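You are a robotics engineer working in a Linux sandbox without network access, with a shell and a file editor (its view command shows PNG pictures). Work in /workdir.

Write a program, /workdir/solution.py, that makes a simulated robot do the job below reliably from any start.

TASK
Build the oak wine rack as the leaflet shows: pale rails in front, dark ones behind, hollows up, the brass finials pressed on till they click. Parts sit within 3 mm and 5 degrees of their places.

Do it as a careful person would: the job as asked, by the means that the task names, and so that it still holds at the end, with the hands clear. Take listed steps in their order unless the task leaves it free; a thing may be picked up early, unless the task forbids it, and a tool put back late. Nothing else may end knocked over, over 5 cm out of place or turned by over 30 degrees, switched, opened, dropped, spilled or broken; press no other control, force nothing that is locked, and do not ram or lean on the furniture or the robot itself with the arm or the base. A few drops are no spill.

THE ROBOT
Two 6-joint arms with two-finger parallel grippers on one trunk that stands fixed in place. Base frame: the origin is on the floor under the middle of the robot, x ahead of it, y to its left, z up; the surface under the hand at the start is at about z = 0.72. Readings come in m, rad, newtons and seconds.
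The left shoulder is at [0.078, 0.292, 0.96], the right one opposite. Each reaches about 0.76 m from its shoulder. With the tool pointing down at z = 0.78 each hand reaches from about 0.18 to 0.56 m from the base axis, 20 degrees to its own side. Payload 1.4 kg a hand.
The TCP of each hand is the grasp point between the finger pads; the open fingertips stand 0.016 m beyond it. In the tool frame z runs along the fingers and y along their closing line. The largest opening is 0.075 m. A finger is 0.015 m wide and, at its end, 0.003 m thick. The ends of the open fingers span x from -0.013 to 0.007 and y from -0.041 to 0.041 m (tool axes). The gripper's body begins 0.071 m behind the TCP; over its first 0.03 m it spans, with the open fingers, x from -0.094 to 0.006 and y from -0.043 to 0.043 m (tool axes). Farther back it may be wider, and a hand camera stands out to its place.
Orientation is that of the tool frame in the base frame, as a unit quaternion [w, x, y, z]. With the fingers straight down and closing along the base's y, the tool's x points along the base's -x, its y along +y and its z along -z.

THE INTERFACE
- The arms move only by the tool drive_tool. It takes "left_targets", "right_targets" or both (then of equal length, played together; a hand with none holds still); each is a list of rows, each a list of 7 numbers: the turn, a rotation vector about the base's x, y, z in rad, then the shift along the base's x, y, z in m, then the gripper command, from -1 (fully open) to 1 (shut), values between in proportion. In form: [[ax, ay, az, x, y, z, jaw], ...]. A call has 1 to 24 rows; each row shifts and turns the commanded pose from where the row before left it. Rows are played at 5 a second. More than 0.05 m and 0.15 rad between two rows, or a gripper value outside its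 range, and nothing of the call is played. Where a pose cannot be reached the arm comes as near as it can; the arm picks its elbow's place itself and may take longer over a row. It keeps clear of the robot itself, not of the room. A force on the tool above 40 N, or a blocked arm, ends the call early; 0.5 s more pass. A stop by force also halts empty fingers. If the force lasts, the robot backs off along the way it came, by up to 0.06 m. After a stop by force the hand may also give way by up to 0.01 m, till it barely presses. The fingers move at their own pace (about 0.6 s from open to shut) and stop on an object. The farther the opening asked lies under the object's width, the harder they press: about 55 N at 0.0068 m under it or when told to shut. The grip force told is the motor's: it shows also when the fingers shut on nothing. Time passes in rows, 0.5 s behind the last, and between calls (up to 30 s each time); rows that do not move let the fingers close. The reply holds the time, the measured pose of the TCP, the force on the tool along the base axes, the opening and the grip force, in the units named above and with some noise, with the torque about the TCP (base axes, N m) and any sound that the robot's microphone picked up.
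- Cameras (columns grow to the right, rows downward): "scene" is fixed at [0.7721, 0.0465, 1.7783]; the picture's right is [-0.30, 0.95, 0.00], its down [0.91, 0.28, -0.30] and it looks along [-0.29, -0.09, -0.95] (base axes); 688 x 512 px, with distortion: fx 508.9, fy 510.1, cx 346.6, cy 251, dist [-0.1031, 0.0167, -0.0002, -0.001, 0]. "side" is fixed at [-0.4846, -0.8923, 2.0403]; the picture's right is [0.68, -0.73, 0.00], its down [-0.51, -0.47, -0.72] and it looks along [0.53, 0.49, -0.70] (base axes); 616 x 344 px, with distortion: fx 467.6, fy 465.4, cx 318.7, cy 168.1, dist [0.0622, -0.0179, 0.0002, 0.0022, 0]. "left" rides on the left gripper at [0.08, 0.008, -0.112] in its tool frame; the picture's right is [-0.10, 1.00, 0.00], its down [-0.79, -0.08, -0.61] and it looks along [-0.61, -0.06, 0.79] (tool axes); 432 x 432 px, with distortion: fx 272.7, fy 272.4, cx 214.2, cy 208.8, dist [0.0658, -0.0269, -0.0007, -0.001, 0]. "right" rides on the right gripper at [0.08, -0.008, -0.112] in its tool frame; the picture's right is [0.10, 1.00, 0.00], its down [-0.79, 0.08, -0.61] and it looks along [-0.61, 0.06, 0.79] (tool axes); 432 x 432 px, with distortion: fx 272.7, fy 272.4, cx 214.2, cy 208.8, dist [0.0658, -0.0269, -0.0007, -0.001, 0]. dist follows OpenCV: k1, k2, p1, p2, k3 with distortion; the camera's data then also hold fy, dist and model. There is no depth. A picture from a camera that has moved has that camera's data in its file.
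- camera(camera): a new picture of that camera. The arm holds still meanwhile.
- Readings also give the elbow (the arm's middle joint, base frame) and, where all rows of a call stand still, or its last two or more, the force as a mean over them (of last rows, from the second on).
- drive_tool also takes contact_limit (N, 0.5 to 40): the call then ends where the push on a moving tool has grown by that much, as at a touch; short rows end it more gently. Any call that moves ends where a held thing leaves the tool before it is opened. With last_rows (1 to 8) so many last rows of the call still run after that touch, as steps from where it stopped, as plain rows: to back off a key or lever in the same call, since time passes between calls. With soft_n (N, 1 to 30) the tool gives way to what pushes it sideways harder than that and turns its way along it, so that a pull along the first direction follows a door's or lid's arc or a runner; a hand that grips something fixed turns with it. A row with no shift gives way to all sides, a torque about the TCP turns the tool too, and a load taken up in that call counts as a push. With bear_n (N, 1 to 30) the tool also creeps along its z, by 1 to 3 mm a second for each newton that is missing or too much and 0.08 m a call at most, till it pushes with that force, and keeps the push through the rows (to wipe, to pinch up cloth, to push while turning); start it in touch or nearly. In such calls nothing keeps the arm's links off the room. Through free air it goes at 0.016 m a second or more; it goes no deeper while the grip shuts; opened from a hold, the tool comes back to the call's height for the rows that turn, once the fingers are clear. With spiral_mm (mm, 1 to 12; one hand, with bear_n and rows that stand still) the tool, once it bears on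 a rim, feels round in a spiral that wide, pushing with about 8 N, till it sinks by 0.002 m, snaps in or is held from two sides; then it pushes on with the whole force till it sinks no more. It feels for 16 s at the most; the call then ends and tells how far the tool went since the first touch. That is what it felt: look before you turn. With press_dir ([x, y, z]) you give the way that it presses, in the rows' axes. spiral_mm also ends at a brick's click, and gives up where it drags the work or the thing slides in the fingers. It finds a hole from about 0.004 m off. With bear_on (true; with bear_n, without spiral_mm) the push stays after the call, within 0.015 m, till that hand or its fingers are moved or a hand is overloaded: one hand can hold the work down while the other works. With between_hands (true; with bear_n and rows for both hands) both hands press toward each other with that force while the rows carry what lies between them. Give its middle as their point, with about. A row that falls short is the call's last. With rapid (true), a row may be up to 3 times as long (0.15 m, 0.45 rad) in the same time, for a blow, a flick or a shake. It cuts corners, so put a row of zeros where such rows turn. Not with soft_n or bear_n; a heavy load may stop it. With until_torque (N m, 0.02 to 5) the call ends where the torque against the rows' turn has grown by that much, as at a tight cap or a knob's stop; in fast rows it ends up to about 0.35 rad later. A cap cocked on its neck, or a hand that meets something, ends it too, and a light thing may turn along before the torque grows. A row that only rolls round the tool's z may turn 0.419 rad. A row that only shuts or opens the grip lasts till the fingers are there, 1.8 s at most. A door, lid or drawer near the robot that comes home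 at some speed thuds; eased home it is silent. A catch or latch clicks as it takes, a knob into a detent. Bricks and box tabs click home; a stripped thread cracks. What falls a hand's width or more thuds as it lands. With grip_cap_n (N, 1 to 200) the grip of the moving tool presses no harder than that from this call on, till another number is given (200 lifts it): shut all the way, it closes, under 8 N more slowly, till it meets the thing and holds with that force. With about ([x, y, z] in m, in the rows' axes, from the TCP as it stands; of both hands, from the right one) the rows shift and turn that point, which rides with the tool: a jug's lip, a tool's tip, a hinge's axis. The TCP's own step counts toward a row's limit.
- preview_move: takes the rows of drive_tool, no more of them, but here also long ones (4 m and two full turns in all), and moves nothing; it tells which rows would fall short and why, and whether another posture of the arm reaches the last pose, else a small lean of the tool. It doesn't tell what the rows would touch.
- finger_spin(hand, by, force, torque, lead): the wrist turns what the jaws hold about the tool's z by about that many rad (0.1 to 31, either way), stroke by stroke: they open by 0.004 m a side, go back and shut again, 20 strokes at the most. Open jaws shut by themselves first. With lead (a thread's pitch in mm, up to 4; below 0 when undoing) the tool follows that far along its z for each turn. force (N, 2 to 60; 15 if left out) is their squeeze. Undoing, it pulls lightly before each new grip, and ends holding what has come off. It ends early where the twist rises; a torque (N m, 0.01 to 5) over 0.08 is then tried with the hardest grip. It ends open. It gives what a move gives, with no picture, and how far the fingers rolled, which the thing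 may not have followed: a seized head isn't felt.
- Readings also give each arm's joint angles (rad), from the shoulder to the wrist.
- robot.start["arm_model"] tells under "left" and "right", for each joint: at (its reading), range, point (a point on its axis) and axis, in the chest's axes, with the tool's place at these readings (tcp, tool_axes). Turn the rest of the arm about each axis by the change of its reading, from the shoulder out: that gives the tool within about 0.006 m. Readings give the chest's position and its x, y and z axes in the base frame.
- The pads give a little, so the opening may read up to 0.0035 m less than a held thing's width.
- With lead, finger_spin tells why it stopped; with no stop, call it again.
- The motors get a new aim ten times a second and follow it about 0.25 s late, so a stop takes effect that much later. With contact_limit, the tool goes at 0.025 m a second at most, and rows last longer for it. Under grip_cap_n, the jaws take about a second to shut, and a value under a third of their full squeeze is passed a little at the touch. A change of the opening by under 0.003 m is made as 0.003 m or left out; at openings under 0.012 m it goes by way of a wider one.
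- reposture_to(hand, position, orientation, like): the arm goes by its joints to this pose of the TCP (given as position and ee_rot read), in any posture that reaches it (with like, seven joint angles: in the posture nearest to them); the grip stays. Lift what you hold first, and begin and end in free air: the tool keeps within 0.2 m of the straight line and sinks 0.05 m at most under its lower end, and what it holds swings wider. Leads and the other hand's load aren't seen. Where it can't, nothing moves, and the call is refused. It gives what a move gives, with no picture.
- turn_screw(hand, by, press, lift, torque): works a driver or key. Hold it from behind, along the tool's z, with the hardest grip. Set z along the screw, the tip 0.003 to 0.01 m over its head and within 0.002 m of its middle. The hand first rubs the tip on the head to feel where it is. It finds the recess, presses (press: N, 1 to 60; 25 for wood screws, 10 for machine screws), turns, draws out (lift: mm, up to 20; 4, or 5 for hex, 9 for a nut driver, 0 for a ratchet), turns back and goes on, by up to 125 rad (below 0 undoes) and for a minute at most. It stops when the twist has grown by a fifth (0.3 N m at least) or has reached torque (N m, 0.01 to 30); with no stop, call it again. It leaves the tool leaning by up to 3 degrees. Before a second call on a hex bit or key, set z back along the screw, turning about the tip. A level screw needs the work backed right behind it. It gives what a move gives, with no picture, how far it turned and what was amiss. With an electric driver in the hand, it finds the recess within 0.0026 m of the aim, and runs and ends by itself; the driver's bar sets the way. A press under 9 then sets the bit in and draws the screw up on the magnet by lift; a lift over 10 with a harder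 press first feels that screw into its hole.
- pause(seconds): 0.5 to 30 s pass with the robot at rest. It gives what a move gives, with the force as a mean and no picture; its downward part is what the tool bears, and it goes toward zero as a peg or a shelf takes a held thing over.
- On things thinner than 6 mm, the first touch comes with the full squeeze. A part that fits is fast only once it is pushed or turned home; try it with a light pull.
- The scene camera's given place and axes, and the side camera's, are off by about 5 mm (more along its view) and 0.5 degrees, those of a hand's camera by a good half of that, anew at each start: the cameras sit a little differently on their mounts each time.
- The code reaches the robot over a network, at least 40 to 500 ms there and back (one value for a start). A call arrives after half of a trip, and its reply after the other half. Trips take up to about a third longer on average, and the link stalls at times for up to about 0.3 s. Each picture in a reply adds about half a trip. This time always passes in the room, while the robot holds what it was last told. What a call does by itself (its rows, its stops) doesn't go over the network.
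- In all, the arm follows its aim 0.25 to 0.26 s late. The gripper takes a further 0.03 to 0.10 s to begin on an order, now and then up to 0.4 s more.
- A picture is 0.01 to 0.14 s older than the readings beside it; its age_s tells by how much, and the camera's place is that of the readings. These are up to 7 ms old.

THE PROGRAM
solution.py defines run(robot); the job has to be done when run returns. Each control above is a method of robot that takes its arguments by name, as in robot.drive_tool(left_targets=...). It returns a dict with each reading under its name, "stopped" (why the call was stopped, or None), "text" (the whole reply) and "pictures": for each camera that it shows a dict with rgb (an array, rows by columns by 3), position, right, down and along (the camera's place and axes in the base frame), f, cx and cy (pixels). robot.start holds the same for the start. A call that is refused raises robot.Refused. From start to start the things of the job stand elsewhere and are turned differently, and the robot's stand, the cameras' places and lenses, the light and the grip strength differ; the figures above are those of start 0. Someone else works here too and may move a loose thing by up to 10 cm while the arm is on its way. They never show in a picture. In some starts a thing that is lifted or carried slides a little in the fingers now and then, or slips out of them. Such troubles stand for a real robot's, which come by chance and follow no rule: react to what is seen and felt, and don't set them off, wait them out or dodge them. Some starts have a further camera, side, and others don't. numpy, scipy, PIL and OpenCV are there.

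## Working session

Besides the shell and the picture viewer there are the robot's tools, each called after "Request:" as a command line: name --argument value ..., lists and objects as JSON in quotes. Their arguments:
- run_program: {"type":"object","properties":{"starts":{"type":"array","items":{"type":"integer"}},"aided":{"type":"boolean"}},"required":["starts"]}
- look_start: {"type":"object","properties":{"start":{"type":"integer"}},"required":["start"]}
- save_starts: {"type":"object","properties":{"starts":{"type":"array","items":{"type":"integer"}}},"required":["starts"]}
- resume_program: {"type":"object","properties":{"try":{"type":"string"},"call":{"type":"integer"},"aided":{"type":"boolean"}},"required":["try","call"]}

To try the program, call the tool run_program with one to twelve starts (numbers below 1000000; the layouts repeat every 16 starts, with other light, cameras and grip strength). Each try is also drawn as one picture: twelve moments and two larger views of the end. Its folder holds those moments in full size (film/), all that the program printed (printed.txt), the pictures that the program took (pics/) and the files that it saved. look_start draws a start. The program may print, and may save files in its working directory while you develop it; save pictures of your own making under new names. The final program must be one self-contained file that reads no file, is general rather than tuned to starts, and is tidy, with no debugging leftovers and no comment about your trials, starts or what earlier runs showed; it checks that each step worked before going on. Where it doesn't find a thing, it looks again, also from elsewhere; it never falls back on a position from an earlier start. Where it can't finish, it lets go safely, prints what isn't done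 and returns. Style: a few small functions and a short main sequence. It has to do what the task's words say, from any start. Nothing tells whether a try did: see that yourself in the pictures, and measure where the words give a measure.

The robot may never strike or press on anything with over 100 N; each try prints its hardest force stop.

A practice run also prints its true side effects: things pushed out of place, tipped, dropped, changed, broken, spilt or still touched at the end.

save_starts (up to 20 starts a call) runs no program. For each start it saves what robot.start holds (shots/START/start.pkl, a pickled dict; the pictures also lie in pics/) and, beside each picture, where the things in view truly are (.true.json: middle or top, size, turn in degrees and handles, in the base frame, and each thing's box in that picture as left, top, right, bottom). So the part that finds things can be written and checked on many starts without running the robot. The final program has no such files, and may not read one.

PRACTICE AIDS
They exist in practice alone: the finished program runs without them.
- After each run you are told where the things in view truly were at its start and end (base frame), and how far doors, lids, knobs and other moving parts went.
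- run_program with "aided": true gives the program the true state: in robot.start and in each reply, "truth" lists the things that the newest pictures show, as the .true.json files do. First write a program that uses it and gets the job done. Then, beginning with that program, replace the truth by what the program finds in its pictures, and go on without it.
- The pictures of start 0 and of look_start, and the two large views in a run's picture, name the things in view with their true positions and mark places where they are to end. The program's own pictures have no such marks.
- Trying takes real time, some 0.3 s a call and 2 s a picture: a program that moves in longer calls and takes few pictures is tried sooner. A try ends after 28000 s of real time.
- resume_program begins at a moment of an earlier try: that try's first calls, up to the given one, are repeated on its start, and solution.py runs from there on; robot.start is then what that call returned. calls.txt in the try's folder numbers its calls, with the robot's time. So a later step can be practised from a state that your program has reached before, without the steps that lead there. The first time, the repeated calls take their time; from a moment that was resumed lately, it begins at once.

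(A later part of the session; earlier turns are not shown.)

Request:
run_program --starts '[4,11,20,27,34,47,55,62]' --aided true

```text
start 4: the program ran to its end; ended at 2270 s after 1175 calls; force stops 0; side effects: none; picture: runs/025_start4/film.png
truly, at the start (base frame, m): pale neck rail middle [0.45, 0.09, 0.75], turned 0.0 degrees; dark bottle rail middle [0.45, -0.27, 0.75], turned 0.0 degrees; turned post middle [0.55, 0.262, 0.793], turned -90.0 degrees; turned post middle [0.488, 0.262, 0.793], turned -90.0 degrees; turned post middle [0.426, 0.262, 0.793], turned -90.0 degrees; turned post middle [0.364, 0.262, 0.793], turned -90.0 degrees; pale neck rail middle [0.45, 0.146, 0.75], turned 0.0 degrees; dark bottle rail middle [0.45, -0.326, 0.75], turned 0.0 degrees; turned post middle [0.55, -0.442, 0.793], turned -90.0 degrees; turned post middle [0.488, -0.442, 0.793], turned -90.0 degrees; turned post middle [0.426, -0.442, 0.793], turned -90.0 degrees; turned post middle [0.364, -0.442, 0.793], turned -90.0 degrees; pale neck rail middle [0.45, 0.202, 0.75], turned 0.0 degrees; dark bottle rail middle [0.45, -0.382, 0.75], turned 0.0 degrees; side tie middle [0.307, 0.02, 0.751], turned 0.0 degrees; side tie middle [0.307, -0.2, 0.751], turned 0.0 degrees
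truly, at the end (base frame, m): pale neck rail middle [0.39, -0.091, 0.858], turned -90.0 degrees; dark bottle rail middle [0.55, -0.09, 0.766], turned 90.0 degrees; turned post middle [0.39, 0.019, 0.925], turned -47.0 degrees; turned post middle [0.55, 0.02, 0.833], turned -75.0 degrees; turned post middle [0.55, 0.019, 0.925], turned -127.0 degrees; turned post middle [0.39, 0.02, 0.833], turned -121.0 degrees; pale neck rail middle [0.39, -0.09, 0.766], turned -90.0 degrees; dark bottle rail middle [0.55, -0.09, 0.858], turned 90.0 degrees; turned post middle [0.55, -0.2, 0.833], turned -60.0 degrees; turned post middle [0.55, -0.201, 0.925], turned -56.0 degrees; turned post middle [0.39, -0.2, 0.833], turned -59.0 degrees; turned post middle [0.39, -0.201, 0.925], turned 63.0 degrees; pale neck rail middle [0.39, -0.091, 0.95], turned -90.0 degrees; dark bottle rail middle [0.549, -0.091, 0.95], turned -90.0 degrees; side tie middle [0.47, 0.02, 0.966], turned 90.0 degrees; side tie middle [0.469, -0.2, 0.966], turned -90.0 degrees
dark rail, tier 1: let fall
pale rail, tier 1: let fall
post, tier 1: let fall
post, tier 1: let fall
dark rail, tier 3: let fall
dark rail, tier 3: let fall
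pale rail, tier 3: let fall
finial, tier 3: let fall
finial, tier 3: let fall
finial, tier 3: let fall
The rack is built.

start 11: the program ran to its end; ended at 2907 s after 1307 calls; force stops 0; side effects: none; picture: runs/025_start11/film.png
truly, at the start (base frame, m): pale neck rail middle [0.55, 0.19, 0.75], turned 0.0 degrees; dark bottle rail middle [0.55, -0.17, 0.75], turned 0.0 degrees; turned post middle [0.65, 0.362, 0.793], turned -90.0 degrees; turned post middle [0.588, 0.362, 0.793], turned -90.0 degrees; turned post middle [0.526, 0.362, 0.793], turned -90.0 degrees; turned post middle [0.464, 0.362, 0.793], turned -90.0 degrees; pale neck rail middle [0.55, 0.246, 0.75], turned 0.0 degrees; dark bottle rail middle [0.55, -0.226, 0.75], turned 0.0 degrees; turned post middle [0.65, -0.342, 0.793], turned -90.0 degrees; turned post middle [0.588, -0.342, 0.793], turned -90.0 degrees; turned post middle [0.526, -0.342, 0.793], turned -90.0 degrees; turned post middle [0.464, -0.342, 0.793], turned -90.0 degrees; pale neck rail middle [0.55, 0.302, 0.75], turned 0.0 degrees; dark bottle rail middle [0.55, -0.282, 0.75], turned 0.0 degrees; side tie middle [0.407, 0.12, 0.751], turned 0.0 degrees; side tie middle [0.407, -0.1, 0.751], turned 0.0 degrees
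truly, at the end (base frame, m): pale neck rail middle [0.49, 0.01, 0.766], turned -90.0 degrees; dark bottle rail middle [0.651, 0.01, 0.766], turned -90.0 degrees; turned post middle [0.65, 0.12, 0.925], turned -105.0 degrees; turned post middle [0.65, 0.12, 0.833], turned 178.0 degrees; turned post middle [0.49, 0.12, 0.833], turned -110.0 degrees; turned post middle [0.49, -0.101, 0.925], turned 29.0 degrees; pale neck rail middle [0.49, 0.01, 0.95], turned -90.0 degrees; dark bottle rail middle [0.651, 0.01, 0.858], turned 90.0 degrees; turned post middle [0.65, -0.1, 0.925], turned -48.0 degrees; turned post middle [0.65, -0.1, 0.833], turned 1.0 degrees; turned post middle [0.49, 0.12, 0.925], turned -45.0 degrees; turned post middle [0.49, -0.1, 0.833], turned -60.0 degrees; pale neck rail middle [0.49, 0.01, 0.858], turned -90.0 degrees; dark bottle rail middle [0.65, 0.01, 0.95], turned 90.0 degrees; side tie middle [0.571, -0.1, 0.966], turned 90.0 degrees; side tie middle [0.57, 0.119, 0.966], turned 90.0 degrees
dark rail, tier 1: let fall
dark rail, tier 1: let fall
post, tier 1: let fall
dark rail, tier 2: let fall
post, tier 2: let fall
post, tier 2: let fall
post, tier 2: let fall
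dark rail, tier 3: let fall
dark rail, tier 3: let fall
tie, tier 3: let fall
tie, tier 3: let fall
tie, tier 3: the tie is not between the fingers
tie, tier 3: the tie is not between the fingers
tie, tier 3: let fall
finial, tier 3: let fall
finial, tier 3: let fall
The rack is built.

start 20: the program ran to its end; ended at 2209 s after 1028 calls; force stops 0; side effects: none; picture: runs/025_start20/film.png
truly, at the start (base frame, m): pale neck rail middle [0.45, 0.09, 0.75], turned 0.0 degrees; dark bottle rail middle [0.45, -0.27, 0.75], turned 0.0 degrees; turned post middle [0.55, 0.262, 0.793], turned -90.0 degrees; turned post middle [0.488, 0.262, 0.793], turned -90.0 degrees; turned post middle [0.426, 0.262, 0.793], turned -90.0 degrees; turned post middle [0.364, 0.262, 0.793], turned -90.0 degrees; pale neck rail middle [0.45, 0.146, 0.75], turned 0.0 degrees; dark bottle rail middle [0.45, -0.326, 0.75], turned 0.0 degrees; turned post middle [0.55, -0.442, 0.793], turned -90.0 degrees; turned post middle [0.488, -0.442, 0.793], turned -90.0 degrees; turned post middle [0.426, -0.442, 0.793], turned -90.0 degrees; turned post middle [0.364, -0.442, 0.793], turned -90.0 degrees; pale neck rail middle [0.45, 0.202, 0.75], turned 0.0 degrees; dark bottle rail middle [0.45, -0.382, 0.75], turned 0.0 degrees; side tie middle [0.307, 0.02, 0.751], turned 0.0 degrees; side tie middle [0.307, -0.2, 0.751], turned 0.0 degrees
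truly, at the end (base frame, m): pale neck rail middle [0.389, -0.091, 0.766], turned -90.0 degrees; dark bottle rail middle [0.549, -0.091, 0.766], turned 90.0 degrees; turned post middle [0.55, 0.02, 0.833], turned -90.0 degrees; turned post middle [0.55, 0.02, 0.925], turned -119.0 degrees; turned post middle [0.39, 0.02, 0.833], turned -135.0 degrees; turned post middle [0.39, 0.02, 0.925], turned -122.0 degrees; pale neck rail middle [0.39, -0.09, 0.95], turned -90.0 degrees; dark bottle rail middle [0.55, -0.09, 0.858], turned 90.0 degrees; turned post middle [0.39, -0.2, 0.925], turned -37.0 degrees; turned post middle [0.55, -0.2, 0.833], turned -59.0 degrees; turned post middle [0.55, -0.199, 0.925], turned -59.0 degrees; turned post middle [0.39, -0.2, 0.833], turned -62.0 degrees; pale neck rail middle [0.39, -0.09, 0.858], turned -90.0 degrees; dark bottle rail middle [0.55, -0.09, 0.95], turned 90.0 degrees; side tie middle [0.469, 0.02, 0.966], turned 90.0 degrees; side tie middle [0.47, -0.199, 0.966], turned -90.0 degrees
post, tier 1: let fall
post, tier 1: let fall
dark rail, tier 2: let fall
dark rail, tier 2: let fall
post, tier 2: let fall
post, tier 2: stopped in row 6 (left hand): the held thing left the tool; the commanded pose is now the measured one
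dark rail, tier 3: let fall
dark rail, tier 3: the dark rail is not seen where it should be
finial, tier 3: stopped in row 19 (left hand): the held thing left the tool; the commanded pose is now the measured one
finial, tier 3: let fall
The rack is built.

start 27: the program ran to its end; ended at 2533 s after 1249 calls; force stops 0; side effects: none; picture: runs/025_start27/film.png
truly, at the start (base frame, m): pale neck rail middle [0.55, 0.19, 0.75], turned 0.0 degrees; dark bottle rail middle [0.55, -0.17, 0.75], turned 0.0 degrees; turned post middle [0.65, 0.362, 0.793], turned -90.0 degrees; turned post middle [0.588, 0.362, 0.793], turned -90.0 degrees; turned post middle [0.526, 0.362, 0.793], turned -90.0 degrees; turned post middle [0.464, 0.362, 0.793], turned -90.0 degrees; pale neck rail middle [0.55, 0.246, 0.75], turned 0.0 degrees; dark bottle rail middle [0.55, -0.226, 0.75], turned 0.0 degrees; turned post middle [0.65, -0.342, 0.793], turned -90.0 degrees; turned post middle [0.588, -0.342, 0.793], turned -90.0 degrees; turned post middle [0.526, -0.342, 0.793], turned -90.0 degrees; turned post middle [0.464, -0.342, 0.793], turned -90.0 degrees; pale neck rail middle [0.55, 0.302, 0.75], turned 0.0 degrees; dark bottle rail middle [0.55, -0.282, 0.75], turned 0.0 degrees; side tie middle [0.407, 0.12, 0.751], turned 0.0 degrees; side tie middle [0.407, -0.1, 0.751], turned 0.0 degrees
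truly, at the end (base frame, m): pale neck rail middle [0.49, 0.009, 0.766], turned -90.0 degrees; dark bottle rail middle [0.65, 0.01, 0.766], turned 90.0 degrees; turned post middle [0.65, 0.12, 0.925], turned -103.0 degrees; turned post middle [0.65, 0.119, 0.833], turned -127.0 degrees; turned post middle [0.49, 0.119, 0.833], turned -101.0 degrees; turned post middle [0.49, -0.1, 0.925], turned -127.0 degrees; pale neck rail middle [0.49, 0.01, 0.858], turned -90.0 degrees; dark bottle rail middle [0.65, 0.01, 0.858], turned 90.0 degrees; turned post middle [0.65, -0.1, 0.833], turned -104.0 degrees; turned post middle [0.49, 0.12, 0.925], turned -139.0 degrees; turned post middle [0.651, -0.1, 0.925], turned 86.0 degrees; turned post middle [0.49, -0.1, 0.833], turned -59.0 degrees; pale neck rail middle [0.49, 0.01, 0.95], turned -90.0 degrees; dark bottle rail middle [0.651, 0.01, 0.95], turned 90.0 degrees; side tie middle [0.57, 0.12, 0.966], turned 90.0 degrees; side tie middle [0.57, -0.1, 0.966], turned -90.0 degrees
post, tier 1: let fall
post, tier 1: let fall
post, tier 1: let fall
post, tier 1: let fall
pale rail, tier 2: stopped in row 6 (left hand): the held thing left the tool; the commanded pose is now the measured one
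pale rail, tier 2: let fall
pale rail, tier 2: stopped in row 12 (left hand): the held thing left the tool; the commanded pose is now the measured one
post, tier 2: let fall
post, tier 2: let fall
post, tier 2: let fall
post, tier 2: let fall
post, tier 2: let fall
dark rail, tier 3: let fall
finial, tier 3: stopped in row 7 (left hand): the held thing left the tool; the commanded pose is now the measured one
finial, tier 3: let fall
The rack is built.

start 34: the program ran to its end; ended at 1527 s after 722 calls; force stops 0; side effects: wine rack heel1 on the floor; picture: runs/025_start34/film.png
truly, at the start (base frame, m): pale neck rail middle [0.55, 0.19, 0.75], turned 0.0 degrees; dark bottle rail middle [0.55, -0.17, 0.75], turned 0.0 degrees; turned post middle [0.65, 0.362, 0.793], turned -90.0 degrees; turned post middle [0.588, 0.362, 0.793], turned -90.0 degrees; turned post middle [0.526, 0.362, 0.793], turned -90.0 degrees; turned post middle [0.464, 0.362, 0.793], turned -90.0 degrees; pale neck rail middle [0.55, 0.246, 0.75], turned 0.0 degrees; dark bottle rail middle [0.55, -0.226, 0.75], turned 0.0 degrees; turned post middle [0.65, -0.342, 0.793], turned -90.0 degrees; turned post middle [0.588, -0.342, 0.793], turned -90.0 degrees; turned post middle [0.526, -0.342, 0.793], turned -90.0 degrees; turned post middle [0.464, -0.342, 0.793], turned -90.0 degrees; pale neck rail middle [0.55, 0.302, 0.75], turned 0.0 degrees; dark bottle rail middle [0.55, -0.282, 0.75], turned 0.0 degrees; side tie middle [0.407, 0.12, 0.751], turned 0.0 degrees; side tie middle [0.407, -0.1, 0.751], turned 0.0 degrees
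truly, at the end (base frame, m): pale neck rail middle [0.49, 0.01, 0.766], turned -90.0 degrees; dark bottle rail middle [0.65, 0.01, 0.766], turned 90.0 degrees; turned post middle [0.651, 0.12, 0.925], turned -134.0 degrees; turned post middle [0.65, 0.12, 0.833], turned -177.0 degrees; turned post middle [0.49, 0.119, 0.925], turned -121.0 degrees; turned post middle [0.49, 0.12, 0.833], turned -120.0 degrees; pale neck rail middle [0.49, 0.009, 0.858], turned -90.0 degrees; dark bottle rail middle [0.267, 0.569, 0.012], turned 86.0 degrees; turned post middle [0.651, -0.1, 0.925], turned -60.0 degrees; turned post middle [0.65, -0.1, 0.833], turned 1.0 degrees; turned post middle [0.49, -0.1, 0.833], turned -67.0 degrees; turned post middle [0.49, -0.1, 0.925], turned -59.0 degrees; pale neck rail middle [0.55, 0.302, 0.75], turned 0.0 degrees; dark bottle rail middle [0.651, 0.01, 0.858], turned 90.0 degrees; side tie middle [0.409, 0.12, 0.751], turned 3.0 degrees; side tie middle [0.535, -0.213, 0.742], turned -52.0 degrees
dark rail, tier 2: let fall
pale rail, tier 2: let fall
dark rail, tier 3: let fall
dark rail, tier 3: let fall
no dark rail can be picked up
Not done: dark rail (tier 3), pale rail (tier 3), tie (tier 3), tie (tier 3), finial (tier 3), finial (tier 3), finial (tier 3), finial (tier 3)

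start 47: the program ran to its end; ended at 2522 s after 1233 calls; force stops 0; side effects: wine rack neck2 was dropped, not set down; wine rack heel1 was dropped, not set down; picture: runs/025_start47/film.png
truly, at the start (base frame, m): pale neck rail middle [0.45, 0.14, 0.75], turned 0.0 degrees; dark bottle rail middle [0.45, -0.22, 0.75], turned 0.0 degrees; turned post middle [0.55, 0.312, 0.793], turned -90.0 degrees; turned post middle [0.488, 0.312, 0.793], turned -90.0 degrees; turned post middle [0.426, 0.312, 0.793], turned -90.0 degrees; turned post middle [0.364, 0.312, 0.793], turned -90.0 degrees; pale neck rail middle [0.45, 0.196, 0.75], turned 0.0 degrees; dark bottle rail middle [0.45, -0.276, 0.75], turned 0.0 degrees; turned post middle [0.55, -0.392, 0.793], turned -90.0 degrees; turned post middle [0.488, -0.392, 0.793], turned -90.0 degrees; turned post middle [0.426, -0.392, 0.793], turned -90.0 degrees; turned post middle [0.364, -0.392, 0.793], turned -90.0 degrees; pale neck rail middle [0.45, 0.252, 0.75], turned 0.0 degrees; dark bottle rail middle [0.45, -0.332, 0.75], turned 0.0 degrees; side tie middle [0.307, 0.07, 0.751], turned 0.0 degrees; side tie middle [0.307, -0.15, 0.751], turned 0.0 degrees
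truly, at the end (base frame, m): pale neck rail middle [0.39, -0.04, 0.766], turned -90.0 degrees; dark bottle rail middle [0.55, -0.04, 0.766], turned 90.0 degrees; turned post middle [0.55, 0.07, 0.833], turned -150.0 degrees; turned post middle [0.55, 0.07, 0.925], turned -119.0 degrees; turned post middle [0.39, 0.07, 0.925], turned -122.0 degrees; turned post middle [0.39, 0.07, 0.833], turned -120.0 degrees; pale neck rail middle [0.39, -0.04, 0.858], turned -90.0 degrees; dark bottle rail middle [0.551, -0.04, 0.95], turned -90.0 degrees; turned post middle [0.55, -0.15, 0.833], turned -59.0 degrees; turned post middle [0.39, -0.15, 0.925], turned -155.0 degrees; turned post middle [0.551, -0.15, 0.925], turned -61.0 degrees; turned post middle [0.39, -0.15, 0.833], turned -40.0 degrees; pale neck rail middle [0.39, -0.04, 0.95], turned -90.0 degrees; dark bottle rail middle [0.551, -0.04, 0.858], turned -90.0 degrees; side tie middle [0.47, 0.07, 0.966], turned 90.0 degrees; side tie middle [0.47, -0.149, 0.966], turned 90.0 degrees
dark rail, tier 2: let fall
pale rail, tier 2: let fall
post, tier 2: let fall
post, tier 2: let fall
dark rail, tier 3: let fall
dark rail, tier 3: let fall
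dark rail, tier 3: let fall
pale rail, tier 3: let fall
tie, tier 3: let fall
finial, tier 3: let fall
finial, tier 3: let fall
finial, tier 3: let fall
The rack is built.

start 55: the program ran to its end; ended at 2118 s after 1027 calls; force stops 0; side effects: none; picture: runs/025_start55/film.png
truly, at the start (base frame, m): pale neck rail middle [0.45, 0.24, 0.75], turned 0.0 degrees; dark bottle rail middle [0.45, -0.12, 0.75], turned 0.0 degrees; turned post middle [0.55, 0.412, 0.793], turned -90.0 degrees; turned post middle [0.488, 0.412, 0.793], turned -90.0 degrees; turned post middle [0.426, 0.412, 0.793], turned -90.0 degrees; turned post middle [0.364, 0.412, 0.793], turned -90.0 degrees; pale neck rail middle [0.45, 0.296, 0.75], turned 0.0 degrees; dark bottle rail middle [0.45, -0.176, 0.75], turned 0.0 degrees; turned post middle [0.55, -0.292, 0.793], turned -90.0 degrees; turned post middle [0.488, -0.292, 0.793], turned -90.0 degrees; turned post middle [0.426, -0.292, 0.793], turned -90.0 degrees; turned post middle [0.364, -0.292, 0.793], turned -90.0 degrees; pale neck rail middle [0.45, 0.352, 0.75], turned 0.0 degrees; dark bottle rail middle [0.45, -0.232, 0.75], turned 0.0 degrees; side tie middle [0.307, 0.17, 0.751], turned 0.0 degrees; side tie middle [0.307, -0.05, 0.751], turned 0.0 degrees
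truly, at the end (base frame, m): pale neck rail middle [0.389, 0.06, 0.766], turned -90.0 degrees; dark bottle rail middle [0.55, 0.059, 0.858], turned -90.0 degrees; turned post middle [0.55, 0.17, 0.833], turned -119.0 degrees; turned post middle [0.55, 0.17, 0.925], turned -115.0 degrees; turned post middle [0.39, 0.17, 0.925], turned -121.0 degrees; turned post middle [0.39, 0.17, 0.833], turned -119.0 degrees; pale neck rail middle [0.39, 0.061, 0.858], turned -90.0 degrees; dark bottle rail middle [0.55, 0.06, 0.95], turned -90.0 degrees; turned post middle [0.55, -0.05, 0.833], turned -44.0 degrees; turned post middle [0.55, -0.05, 0.925], turned -59.0 degrees; turned post middle [0.39, -0.05, 0.925], turned -56.0 degrees; turned post middle [0.39, -0.05, 0.833], turned -75.0 degrees; pale neck rail middle [0.39, 0.061, 0.95], turned -90.0 degrees; dark bottle rail middle [0.55, 0.059, 0.766], turned 90.0 degrees; side tie middle [0.47, -0.05, 0.966], turned -90.0 degrees; side tie middle [0.469, 0.17, 0.966], turned 90.0 degrees
dark rail, tier 1: the hand does not get round the dark rail
pale rail, tier 1: stopped in row 4 (left hand): the held thing left the tool; the commanded pose is now the measured one
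dark rail, tier 3: let fall
dark rail, tier 3: let fall
pale rail, tier 3: let fall
tie, tier 3: let fall
finial, tier 3: let fall
finial, tier 3: let fall
finial, tier 3: the finial is not seen where it should be
finial, tier 3: let fall
The rack is built.

start 62: the program ran to its end; ended at 1487 s after 697 calls; force stops 0; side effects: none; picture: runs/025_start62/film.png
truly, at the start (base frame, m): pale neck rail middle [0.4, 0.19, 0.75], turned 0.0 degrees; dark bottle rail middle [0.4, -0.17, 0.75], turned 0.0 degrees; turned post middle [0.5, 0.362, 0.793], turned -90.0 degrees; turned post middle [0.438, 0.362, 0.793], turned -90.0 degrees; turned post middle [0.376, 0.362, 0.793], turned -90.0 degrees; turned post middle [0.314, 0.362, 0.793], turned -90.0 degrees; pale neck rail middle [0.4, 0.246, 0.75], turned 0.0 degrees; dark bottle rail middle [0.4, -0.226, 0.75], turned 0.0 degrees; turned post middle [0.5, -0.342, 0.793], turned -90.0 degrees; turned post middle [0.438, -0.342, 0.793], turned -90.0 degrees; turned post middle [0.376, -0.342, 0.793], turned -90.0 degrees; turned post middle [0.314, -0.342, 0.793], turned -90.0 degrees; pale neck rail middle [0.4, 0.302, 0.75], turned 0.0 degrees; dark bottle rail middle [0.4, -0.282, 0.75], turned 0.0 degrees; side tie middle [0.257, 0.12, 0.751], turned 0.0 degrees; side tie middle [0.257, -0.1, 0.751], turned 0.0 degrees
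truly, at the end (base frame, m): pale neck rail middle [0.34, 0.01, 0.766], turned -90.0 degrees; dark bottle rail middle [0.5, 0.009, 0.766], turned 90.0 degrees; turned post middle [0.5, 0.12, 0.833], turned -120.0 degrees; turned post middle [0.5, 0.12, 0.925], turned -121.0 degrees; turned post middle [0.34, 0.12, 0.833], turned -134.0 degrees; turned post middle [0.34, 0.12, 0.925], turned -134.0 degrees; pale neck rail middle [0.34, 0.009, 0.858], turned -90.0 degrees; dark bottle rail middle [0.5, 0.01, 0.858], turned 90.0 degrees; turned post middle [0.5, -0.1, 0.833], turned -60.0 degrees; turned post middle [0.5, -0.099, 0.925], turned -45.0 degrees; turned post middle [0.34, -0.1, 0.833], turned -46.0 degrees; turned post middle [0.34, -0.101, 0.925], turned -45.0 degrees; pale neck rail middle [0.297, -0.051, 0.836], turned 156.0 degrees; dark bottle rail middle [0.501, 0.01, 0.95], turned -90.0 degrees; side tie middle [0.257, 0.12, 0.751], turned 0.0 degrees; side tie middle [0.26, -0.1, 0.751], turned 3.0 degrees
dark rail, tier 3: let fall
pale rail, tier 3: let fall
pale rail, tier 3: let fall
no pale rail can be picked up
Not done: pale rail (tier 3), tie (tier 3), tie (tier 3), finial (tier 3), finial (tier 3), finial (tier 3), finial (tier 3)
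```

```bash
cd /workdir && grep -n "DROP\|ODD\|put_down\|== seat" runs/025_start47/log.txt | awk '/seat 1[23]|seat 6|seat 7/,/seat 14/' | cut -c1-170 | head -50; echo; grep -n "RECOVER" runs/025_start55/log.txt | head -3; awk '/== seat 0/,/RECOVER/' runs/025_start55/log.txt | head -40 | cut -c1-220
```

```text
238:== seat 6 dark rail [0, 1] call 231 clock 438.0 14:15:05
265:- DROP dark rail row 9 of 35 [ -74 -121  198] tilt13 yaw113
350:  ODD dark bottle rail [-124. -122.   12.] {'yaw': -85.0, 'tilt': 90}
351:  ODD side tie [-174. -110.   13.] {'yaw': -4.0, 'tilt': 0}
353:== seat 6 dark rail [0, 1] call 316 clock 645.1 14:18:58
400:== seat 7 pale rail [2, 3] call 370 clock 749.4 14:21:20
413:- DROP pale rail row 1 of 42 [-18 234  51] tilt3 yaw177
423:  ODD dark bottle rail [-124. -122.   12.] {'yaw': -85.0, 'tilt': 90}
424:  ODD side tie [-174. -110.   13.] {'yaw': -4.0, 'tilt': 0}
426:== seat 7 pale rail [2, 3] call 392 clock 791.3 14:22:01
473:== seat 8 post [0] call 444 clock 868.2 14:23:43
501:== seat 9 post [1] call 477 clock 931.4 14:24:52
517:- DROP post row 16 of 25 [  47 -169  161] tilt7 yaw6
528:  ODD dark bottle rail [-124. -122.   12.] {'yaw': -85.0, 'tilt': 90}
529:  ODD turned post [ -31. -164.   12.] {'yaw': -95.0, 'tilt': 90}
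530:  ODD side tie [-174. -110.   13.] {'yaw': -4.0, 'tilt': 0}
532:== seat 9 post [1] call 501 clock 978.0 14:25:33
567:== seat 10 post [2] call 539 clock 1035.5 14:26:49
602:== seat 11 post [3] call 577 clock 1101.0 14:28:16
615:- DROP post row 15 of 47 [ -66 -186   64] tilt66 yaw-61
633:  ODD dark bottle rail [-124. -122.   12.] {'yaw': -85.0, 'tilt': 90}
634:  ODD turned post [ -84. -175.   23.] {'yaw': -109.0, 'tilt': 77}
635:  ODD side tie [-174. -110.   13.] {'yaw': -4.0, 'tilt': 0}
637:== seat 11 post [3] call 602 clock 1154.6 14:29:15
666:== seat 12 dark rail [0, 1] call 635 clock 1216.3 14:30:47
690:- DROP dark rail row 41 of 75 [  27 -102  248] tilt73 yaw-87
701:  ODD dark bottle rail [  38. -159.   25.] {'yaw': -82.0, 'tilt': 90}
702:  ODD side tie [-174. -110.   13.] {'yaw': -4.0, 'tilt': 0}
704:== seat 12 dark rail [0, 1] call 679 clock 1325.1 14:32:48
731:- DROP dark rail row 1 of 24 [-78 -16 256] tilt21 yaw121
751:  ODD dark bottle rail [-152.  -51.   80.] {'yaw': 7.0, 'tilt': 123}
752:  ODD side tie [-174. -110.   13.] {'yaw': -4.0, 'tilt': 0}
754:== seat 12 dark rail [0, 1] call 728 clock 1447.2 14:35:51
778:- DROP dark rail row 17 of 69 [-130   46  210] tilt136 yaw94
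791:  ODD dark bottle rail [-143.  104.   22.] {'yaw': -105.0, 'tilt': 175}
792:  ODD side tie [-176.  113.   13.] {'yaw': 0.0, 'tilt': 0}
793:  ODD side tie [-174. -110.   13.] {'yaw': -4.0, 'tilt': 0}
795:== seat 12 dark rail [0, 1] call 769 clock 1556.9 14:38:30
832:== seat 13 pale rail [2, 3] call 817 clock 1667.2 14:40:58
845:- DROP pale rail row 18 of 48 [ 45 207 219] tilt26 yaw145
855:  ODD pale neck rail [ 54. 202.  12.] {'yaw': -41.0, 'tilt': 0}
856:  ODD side tie [-176.  112.   13.] {'yaw': 0.0, 'tilt': 0}
857:  ODD side tie [-174. -110.   13.] {'yaw': -4.0, 'tilt': 0}
859:== seat 13 pale rail [2, 3] call 838 clock 1709.7 14:41:41
885:== seat 14 tie [0, 2] call 869 clock 1761.4 14:42:55

61:- RECOVER the hand does not get round the dark rail call 37
114:- RECOVER stopped in row 4 (left hand): the held thing left the tool; the commanded pose is now the measured one call 96
498:- RECOVER let fall call 523
== seat 0 dark rail [0, 1] call 21 clock 65.7 14:06:12
 look#10 ['scene'] [0.88]
- survey None [ 0.08 -0.35  0.04]
  travel right left [ 1.69  5.41 -2.13 -0.92  0.62  2.34] cpu 0.0 clock 72.3
 look#11 ['right'] [0.94] r d[-0.03  0.52 -1.09  0.47  1.48 -0.58]
  found | post | 0.88 [  79 -352   34] tilt0 yaw-0 | (L 0.18 [  -9 -233  174] tilt17 yaw113)
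  travel right left [  0.26 -12.44   1.27   0.32  -0.08  -4.11] cpu 0.0 clock 78.1
- pick [ -20 -180   12] tilt0 yaw1 l p[0 0 9] z[-0.6  0.  -0.8] y[-0. -1. -0.] c0.47 s0
  travel left left [  2.38  -3.4    5.01 -10.9   -0.14   2.1 ] cpu 0.0 clock 84.8
 look#12 ['left'] [0.87] l d[ 1.65  1.07 -2.    3.84  1.85 -1.49] | dark rail 0.74 d[ 19.63 -21.85   0.13  -0.32   0.57   8.5 ] est-true [-1.77 -0.29  0.16] tilt 0
  slide [ 33.89 -25.08 -18.81] left [ 2.45  4.52 -4.68  5.89  5.71  3.4 ] F [-3.5, 4.1, 1.8] w 44.1
 look#13 ['left'] [0.84] l d[ 0.59  0.   -0.23  1.04 -1.66  0.56] | dark rail 0.88 d[ 1.05 -0.07 -0.14  0.13 -0.22  0.34] est-true [-0.73 -0.38  0.02] tilt 0
  slide [ 13.6    4.51 -18.78] left [-6.23  1.85 -7.28 17.52 17.4  -8.02] F [-1.7, 1.1, 1.5] w 44.1
   step want [-6.37  0.   22.16  0.    0.    2.34] got [ -4.58  -1.67   8.74 -13.42   1.56   1.23] lead [ -5.84  23.04  23.33  25.94 -10.37   8.38] F [1.7, -1.2, 5.0]
   step want [-6.34  0.   14.91 12.5   0.    0.  ] got [-2.53  0.67  0.42  0.06  5.85  0.37] lead [ -9.65  22.37  37.82  38.38 -16.22   8.01] F [1.1, -1.1, 4.7]
   step want [-6.9   0.   14.99 11.83  0.    0.  ] got [ -3.92 -14.78  32.29 -15.35  11.63  -1.28] lead [-12.63  37.15  20.52  65.56 -27.85   9.29] F [0.6, 2.3, 3.2]
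   step want [  0.     0.    10.27   8.78 -21.85   0.  ] got [-0.59 -0.29  0.84  2.14 -3.59 -0.89] lead [-12.04  37.43  29.95  72.2  -46.11  10.18] F [1.6, 1.4, 3.6]
   step want [  0.     0.    10.43   7.72 -19.97   0.  ] got [-0.87 -1.51  2.13 -0.76 -3.16 -1.78] lead [-11.17  38.95  38.25  80.68 -62.92  11.96] F [2.8, 0.0, 3.6]
   step want [  0.     0.    14.11   0.   -15.4    5.51] got [ 0.25 -1.68  5.9  -8.46 -6.04  1.79] lead [-11.43  40.62  46.47  89.14 -72.28  15.67] F [3.9, -1.7, 6.2]
  settle [-6.23  1.85 -7.28  1.05  1.04 -0.48] -> [-3.84  2.42 -4.42  0.94  1.41 -0.28]
- RECOVER the hand does not get round the dark rail call 37
== seat 0 dark rail [0, 1] call 44 clock 113.2 14:07:31
 look#15 ['scene'] [0.84]
- pick [ -20 -292   12] tilt0 yaw1 r p[90  0  9] z[-0.6  0.  -0.8] y[-0. -1. -0.] c0.49 s0
  travel right left [ -5.94 -12.52   1.92  -4.26  -1.92  -2.12] cpu 0.1 clock 124.0
 look#16 ['right'] [0.95] r d[ 0.62  0.78 -1.69 -0.37  6.04  6.29] | dark rail 0.98 d[ 0.46 -0.14 -0.03  0.28 -0.05 -1.69] est-true [ 0.34 -0.08 -0.05] tilt 0
  slide [ 17.47  -0.33 -17.26] left [ 0.9  -1.92  1.47  1.77 -5.86 -6.43] F [-0.9, -0.2, 1.3] w 44.1
 look#17 ['right'] [0.9] r d[ 0.41 -0.33  0.29 -0.16 -0.31 -1.83] | dark rail 0.96 d[ 0.27 -0.06 -0.03  0.13 -0.04 -0.48] est-true [ 0.61 -0.15 -0.08] tilt 0
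  slide [ 11.75  -1.58 -13.1 ] left [-0.18 -0.32  0.66  0.12 -4.   -0.66] F [-1.4, 0.4, 0.5] w 44.1
  settle [-0.18 -0.32  0.66  0.01 -0.24 -0.04] -> [-0.18 -0.32  0.66  0.01 -0.24 -0.04]
  slide [ 0.  0. 40.] left [ 0.03 -0.16  0.37  0.6  -1.76  0.19] F [-0.3, 0.3, -2.6] w 23.3
 look#18 ['right'] [0.91] r d[-0.04  0.01 -0.46  0.88  0.77 -0.86] | dark rail 0.83 d[ 0.57 -0.03 -0.15  2.3   0.92 -1.14] est-true [ 0.41  0.07 -0.19] tilt 0
- place r p[90  0  8] z[-0.6  0.  -0.8] y[ 0. -1. -0.] c0.56 s10 call 55
  travel right left [-0.55  3.32 -4.19  3.19  1.31 -2.25] cpu 6.0 clock 149.3
  travel left left [ 1.76 -5.68 -2.89 -4.97 -1.97 -5.33] cpu 0.0 clock 154.4
 look#19 ['right', 'left', 'scene'] [0.81, 0.93, 0.84] l d[-0.46  1.17 -0.48  2.85  2.31  1.81] r d[-0.79 -1.24 -3.47 -3.57  6.14  1.15] | dark rail 0.93 d[-0.96 -1.46 -3.6  -3.15  6.26  0.87] est-true [-0.06  0.65  0.04
  slide [  0.19   1.33 -13.25] left [-0.65  0.9  -2.56  0.89  0.55  1.66] F [-0.4, 0.2, -0.6] w 23.3
 look#20 ['right', 'left'] [0.76, 0.89] l d[ 0.19 -0.1  -0.08  0.64  0.6   0.14] r d[ 0.13  0.03  0.15  0.25 -0.61 -0.01] | dark rail 0.94 d[ 0.14  0.08  0.2   0.69 -0.76 -0.25] est-true [0.38 0.15 0.45] tilt 0
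   step want [  0.    10.51   0.   -11.16   4.46   0.  ] got [  0.14  14.87  -0.23 -12.52  -0.65  -0.73] lead [ -1.21  12.05  17.11 -16.46  13.66  -5.06] F [-0.4, 0.1, -0.1]
   step want [0.  0.  0.  0.  5.2 0. ] got [ -1.99   0.48  23.11 -23.26   4.39   0.05] lead [ 0.78 11.56 -6.    6.8  14.47 -5.11] F [2.2, 1.3, -0.8]
```

```bash
cd /workdir && awk '/DROP pale/{c++} c>=2' runs/025_start62/log.txt | grep -v "travel\|slide\|survey" | cut -c1-200 | head -40; ls runs/025_start62/o | tail -42 | head -8
```

```text
- DROP pale rail row 39 of 61 [-96 -24 204] tilt115 yaw6
- RECOVER let fall call 603
  LOSE pale rail [-105  -36  210] tilt112 yaw3
 look#154 ['scene'] [0.75]
  LOSE tie [-163 -110   13] tilt0 yaw90
  none | tie | 0.49 [-161 -110   13] tilt0 yaw93 | 0.40 [-158 -156   13] tilt0 yaw93
 look#155 ['right'] [0.66] r d[ 0.95 -0.09 -1.04  0.96 -4.62 -0.44]
  none | tie | 0.55 [-161 -109   13] tilt0 yaw93 | 0.36L [-164 -144   -3] tilt55 yaw77
 look#156 ['right'] [0.68] r d[ 0.17 -0.28 -0.12 -1.58 -1.27  0.31]
  none | pale rail | 0.32L [-151  -40   61] tilt145 yaw0 | 0.17 [-163   -9   28] tilt0 yaw35
  none | tie | 0.55 [-161 -109   13] tilt0 yaw92 | 0.34L [-163 -104   26] tilt157 yaw96
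 look#157 ['right'] [0.77] r d[-0.44  0.01  0.38  0.75  1.6  -1.19]
  none | pale rail | 0.33L [-147  -13   52] tilt134 yaw27 | 0.31L [-113  100  -12] tilt60 yaw13
  none | tie | 0.46 [-163  -64   13] tilt0 yaw92 | 0.40 [-163    1   13] tilt0 yaw90
 look#158 ['right'] [0.66] r d[-0.09  0.48 -0.27  1.43  0.67  0.14]
  found | tie | 0.62 [-161 -109   13] tilt0 yaw93 | (L 0.58 [-160 -111   10] tilt9 yaw93)
 look#159 ['left'] [0.76] l d[ 0.81  0.05 -0.44 -0.92 -1.66  1.34]
  none | pale rail | 0.75L [-123  -62   98] tilt133 yaw156 | 0.08 [ -77 -407   12] tilt0 yaw106
 look#160 ['left'] [0.75] l d[ 0.22  2.33 -0.53  3.93  2.93  6.89]
  none | pale rail | 0.55L [-124  -61   97] tilt47 yaw155 | 0.18L [ -62 -450  -26] tilt83 yaw166
 look#161 ['right'] [0.87] r d[ 0.23 -0.56  0.22 -1.39 -1.17 -0.46]
 look#162 ['left'] [0.91] l d[-0.39 -0.13  0.04 -0.5   0.22 -2.01]
 look#163 ['left'] [0.83] l d[ 0.06 -0.13  0.03 -0.5  -0.79  0.33]
 look#164 ['left'] [0.88] l d[ 0.07  0.72 -0.44  1.82  0.76  1.89]
 look#165 ['right'] [0.82] r d[ 0.28 -0.23  0.23 -0.27 -2.05 -0.13]
 look#166 ['left'] [0.92] l d[-0.24  0.11 -0.02  0.72  0.48  0.28]
 look#167 ['right'] [0.83] r d[ 0.42  0.52 -0.4  -3.68 -0.12 -1.66]
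  LOSE finial [-202 -302   11] tilt90 yaw-19
  found | finial | 0.76 [-198 -303   11] tilt90 yaw-19 | (L 0.60 [-198 -300   13] tilt73 yaw-10)
 look#168 ['right'] [0.93] r d[ 0.3   0.4  -0.15 -0.75  0.79 -1.39]
 look#169 ['right'] [0.88] r d[-0.1  -0.72  0.14 -3.13 -0.01 -0.42]
  none | pale rail | 0.45L [161 859  13] tilt54 yaw-11 | 0.45L [ 174 1035    1] tilt91 yaw89
 look#170 ['left'] [0.84] l d[ 0.12 -0.64 -0.57 -2.24 -0.29  1.57]
 look#171 ['left'] [0.75] l d[ 0.36 -0.68 -0.34 -0.12 -0.13  0.13]
 look#172 ['left'] [0.9] l d[ 0.09  0.08  0.09  0.35 -0.42 -0.11]
  ODD pale neck rail [-123.  -61.   98.] {'yaw': 156.0, 'tilt': 133}
  lost ['pale rail']
== seat 13 pale rail [2, 3] call 650 clock 1327.8 14:35:14
 look#173 ['scene'] [0.77]
 look#174 ['scene'] [0.77]
151_left.jpg
152_left.jpg
153_left.jpg
154_scene.jpg
155_right.jpg
156_right.jpg
157_right.jpg
158_right.jpg
```

```bash
cd /workdir && grep -n "RECOVER the tie" runs/025_start11/log.txt; n=$(grep -n "RECOVER the tie" runs/025_start11/log.txt | head -1 | cut -d: -f1); sed -n "$((n-28)),$((n+62))p" runs/025_start11/log.txt | grep -v "travel\|step want" | cut -c1-230
```

```text
919:- RECOVER the tie is not between the fingers call 937
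934:- RECOVER the tie is not between the fingers call 950
  settle [-0.05  0.48 -0.56  0.19  0.28  0.13] -> [-0.05  0.48 -0.56  0.19  0.28  0.13]
  slide [  5.33  42.36 -14.23] left [ 1.86  1.37  2.5  -2.85 -1.86  6.6 ] F [1.5, -1.0, -0.5] w 45.6
 look#232 ['right', 'left'] [0.9, None] l d[-0.02 -0.03 -0.02  0.04  0.01 -0.08] r d[ 0.12 -0.11  0.16  0.63  0.03 -0.57] | tie 0.84 d[-0.05  0.45 -1.51  5.2   4.96  0.72] est-true [-1.1   0.58 -0.66] tilt 118
- place r p[-3  0 -7] z[ 0.7 -0.   0.7] y[-0. -1.  0.] c0.03 s0 call 915
- DROP tie row 0 of 59 [-152 -162  290] tilt64 yaw95
   HEARD drive_tool thud call 916 F [0.7, 0.4, 0.0] [-2.3, 0.2, -0.1]
- RECOVER let fall call 919
  LOSE tie [-146 -161  276] tilt67 yaw91
 look#233 ['scene'] [0.75]
  found | tie | 0.82? [-220 -339    4] tilt0 yaw177
- survey None [-0.22 -0.34  0.  ]
 look#234 ['right'] [0.14] r d[0. 0. 0. 0. 0. 0.]
  ODD side tie [-217. -339.    2.] {'yaw': -92.0, 'tilt': 158}
  lost []
== seat 15 tie [1, 3] call 927 clock 2088.2 14:50:46
 look#235 ['scene'] [0.76]
- pick [-220 -339    4] tilt0 yaw177 r p[60  0  8] z[ 0.  0. -1.] y[-0. -1. -0.] c0.01 s0
 look#236 ['right'] [0.71] r d[-0.31  0.06  0.05 -1.66  2.19  0.57] | tie 0.52 d[ 0.26 -0.25 -0.01  0.   -0.13  1.54] est-true [-3.19 -0.5   1.98] tilt 158
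  slide [  3.53   0.44 -24.05] left [  2.31  -0.23   1.19   2.25 -12.79   1.8 ] F [-0.4, -0.7, 0.9] w 44.0
 look#237 ['right'] [0.72] r d[-0.54  0.16  0.08 -0.53  2.51  0.21] | tie 0.55 d[-1.09  0.15 -0.01 -0.02 -0.2  -3.33] est-true [-4.27 -0.35  1.97] tilt 158
  slide [  1.94  -0.18 -16.67] left [ 1.95 -0.29  0.85  2.1  -5.21 -5.13] F [-0.4, -0.5, 0.5] w 44.0
  settle [ 1.95 -0.29  0.85  0.13 -0.31 -0.31] -> [-0.79 -0.19  1.15  0.12  0.44 -0.39]
- RECOVER the tie is not between the fingers call 937
  slide [-0.31 -0.14 40.  ] left [-1.88  0.13 -0.16  0.53  7.62 -2.81] F [-0.5, 0.8, -1.1] w 0.0
 look#238 ['scene'] [0.76]
  ODD side tie [-217. -339.    2.] {'yaw': -92.0, 'tilt': 158}
  lost []
== seat 15 tie [1, 3] call 942 clock 2118.4 14:51:07
 look#239 ['scene'] [0.76]
- pick [-221 -339    4] tilt0 yaw177 r p[60  0  8] z[ 0.3  0.  -1. ] y[-0. -1. -0.] c0.04 s0
 look#240 ['right'] [0.7] r d[ 0.04 -0.22  0.43 -3.07  0.42 -0.62] | tie 0.6 d[ 6.66 -0.84 -0.02  0.03 -0.51  6.65] est-true [ 2.51 -1.03  1.94] tilt 158
  slide [  1.82   0.57 -24.96] left [ 2.6  -0.15  1.46 -2.27 -6.62  3.99] F [1.0, -0.3, 0.5] w 44.0
 look#241 ['right'] [0.68] r d[-0.18 -0.36  0.11  0.47  1.12 -0.99] | tie 0.61 d[-0.14 -0.32 -0.01  0.01 -0.56 -2.69] est-true [ 2.37 -1.35  1.93] tilt 158
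  slide [ -1.69   0.39 -15.69] left [ 1.5  -0.05  0.65 -1.68 -7.28  1.55] F [-0.1, 0.5, 0.1] w 44.0
  settle [ 1.5  -0.05  0.65 -0.1  -0.44  0.09] -> [ 1.5  -0.05  0.65 -0.1  -0.44  0.09]
- RECOVER the tie is not between the fingers call 950
  slide [10.55 -0.56 38.58] left [-1.03 -0.21  0.6   1.41 -0.51 -4.35] F [0.0, -0.6, -0.6] w 0.0
 look#242 ['scene'] [0.76]
  ODD side tie [-217. -339.    2.] {'yaw': -92.0, 'tilt': 158}
  lost []
== seat 15 tie [1, 3] call 955 clock 2145.1 14:51:32
 look#243 ['scene'] [0.75]
- pick [-215 -340    4] tilt0 yaw177 r p[25  0 -8] z[-0.4  0.   0.9] y[0. 1. 0.] c0.45 s0
 look#244 ['right'] [0.71] r d[-0.27  0.29 -0.59 -0.1   3.1   0.28] | tie 0.45 d[ 4.74  0.34  0.04 -0.05  0.24  2.12] est-true [ 7.23 -0.51  1.96] tilt 158
  slide [ 16.76  -0.5  -22.25] left [ 2.02 -0.84  1.75  1.27 -8.86 -2.91] F [-1.2, -0.2, 0.1] w 43.6
 look#245 ['right'] [0.62] r d[ 0.56  0.12  0.08  0.01 -0.92  0.41] | tie 0.36 d[ 0.44  0.03 -0.   -0.12 -0.14 -3.31] est-true [ 7.67 -0.48  1.96] tilt 158
  slide [  8.45  -1.13 -15.06] left [ 1.99 -0.2  -0.7   2.6  -7.41 -5.01] F [-4.3, -0.1, 5.9] w 43.6
  settle [ 1.99 -0.2  -0.7   0.16 -0.44 -0.3 ] -> [ 1.71 -0.38  0.12  0.04 -0.57 -0.04]
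  slide [ 0.  0. 40.] left [-0.41  0.03 -1.95 -0.13  4.31  1.41] F [-1.3, 0.2, -1.0] w 22.8
 look#246 ['right'] [0.67] r d[ 0.76  0.3  -0.69  0.6  -0.81 -2.02] | tie 0.6 d[  11.47    0.27   -2.8   -22.66 -320.97    4.4 ] est-true [17.71  0.27 -0.65] tilt 158
- hand_over l p[60  0  8] z[-1.   0.  -0.1] y[-0. -1. -0.] c0.86 s0 [-166 -125  102] tilt156 yaw-84 call 967
 look#247 ['left', 'right'] [0.85, 0.75] l d[-0.15  0.8  -0.25  1.77  1.95  1.78] r d[-0.52 -0.37  0.35 -0.05  0.45 -0.01] | tie 0.59 d[-0.09  0.41 -0.97 10.04  8.75  2.77] est-true [ 0.07 17.55 -6.41] tilt 157
  slide [  3.12 -27.85   1.48] left [ 0.97 -0.99  2.14  1.57  3.16  4.43] F [-0.8, 1.7, 0.7] w 43.6
 look#248 ['left', 'right'] [0.85, 0.76] l d[ 0.04  0.05 -0.    0.45  0.68  0.38] r d[-0.05 -0.09  0.11  0.2   0.04  0.09] | tie 0.56 d[-0.03  0.11 -0.12 -1.19  3.04 -0.1 ] est-true [ 0.14 17.09 -6.14] tilt 157
  slide [  3.38 -17.39  -0.46] left [ 0.11 -0.23  0.37 -1.64 -0.77  1.61] F [-0.1, 1.3, 0.9] w 43.6
  settle [ 0.34 -0.06  0.67 -0.09 -0.09  0.14] -> [ 0.34 -0.06  0.67 -0.09 -0.09  0.14]
  slide [-17.7   -5.97  40.94] left [ 1.32  0.04 -1.56 -3.17  1.28 -4.96] F [-0.2, -0.7, -1.1] w 51.8
 look#249 ['left', 'right'] [0.82, 0.76] l d[-0.11  0.02 -0.17  0.58  0.89  0.16] r d[ 0.13 -0.57  0.31 -1.63 -1.04 -1.13] | tie 0.66 d[-0.91  0.04  0.07 16.38  3.28  1.51] est-true [ 0.7  16.47 -5.57] tilt 157
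- place l p[60  0  5] z[-1.  -0.  -0.1] y[ 0. -1.  0.] c0.54 s0 call 983
- DROP tie row 16 of 43 [-111 -186   71] tilt13 yaw126
- RECOVER let fall call 987
  LOSE tie [-109 -190   63] tilt15 yaw131
 look#250 ['scene'] [0.75]
  found | tie | 0.88? [ -93 -187   12] tilt90 yaw124
- survey None [-0.09 -0.19  0.01]
 look#251 ['right'] [0.81] r d[-0.39  0.22 -0.18  0.6   1.73  1.3 ]
  LOSE finial [-199 -308   10] tilt90 yaw70
  found | tie | 0.89 [ -93 -187   12] tilt90 yaw124
  found | finial | 0.82 [-202 -314   11] tilt90 yaw82
  ODD side tie [ -93. -187.   12.] {'yaw': 179.0, 'tilt': 90}
  lost []
== seat 15 tie [1, 3] call 994 clock 2244.9 14:53:33
 look#252 ['scene'] [0.79]
- pick [ -93 -187   12] tilt90 yaw124 r p[60  9  0] z[-0. -1.  0.] y[-0. -0. -1.] c0.42 s0
```

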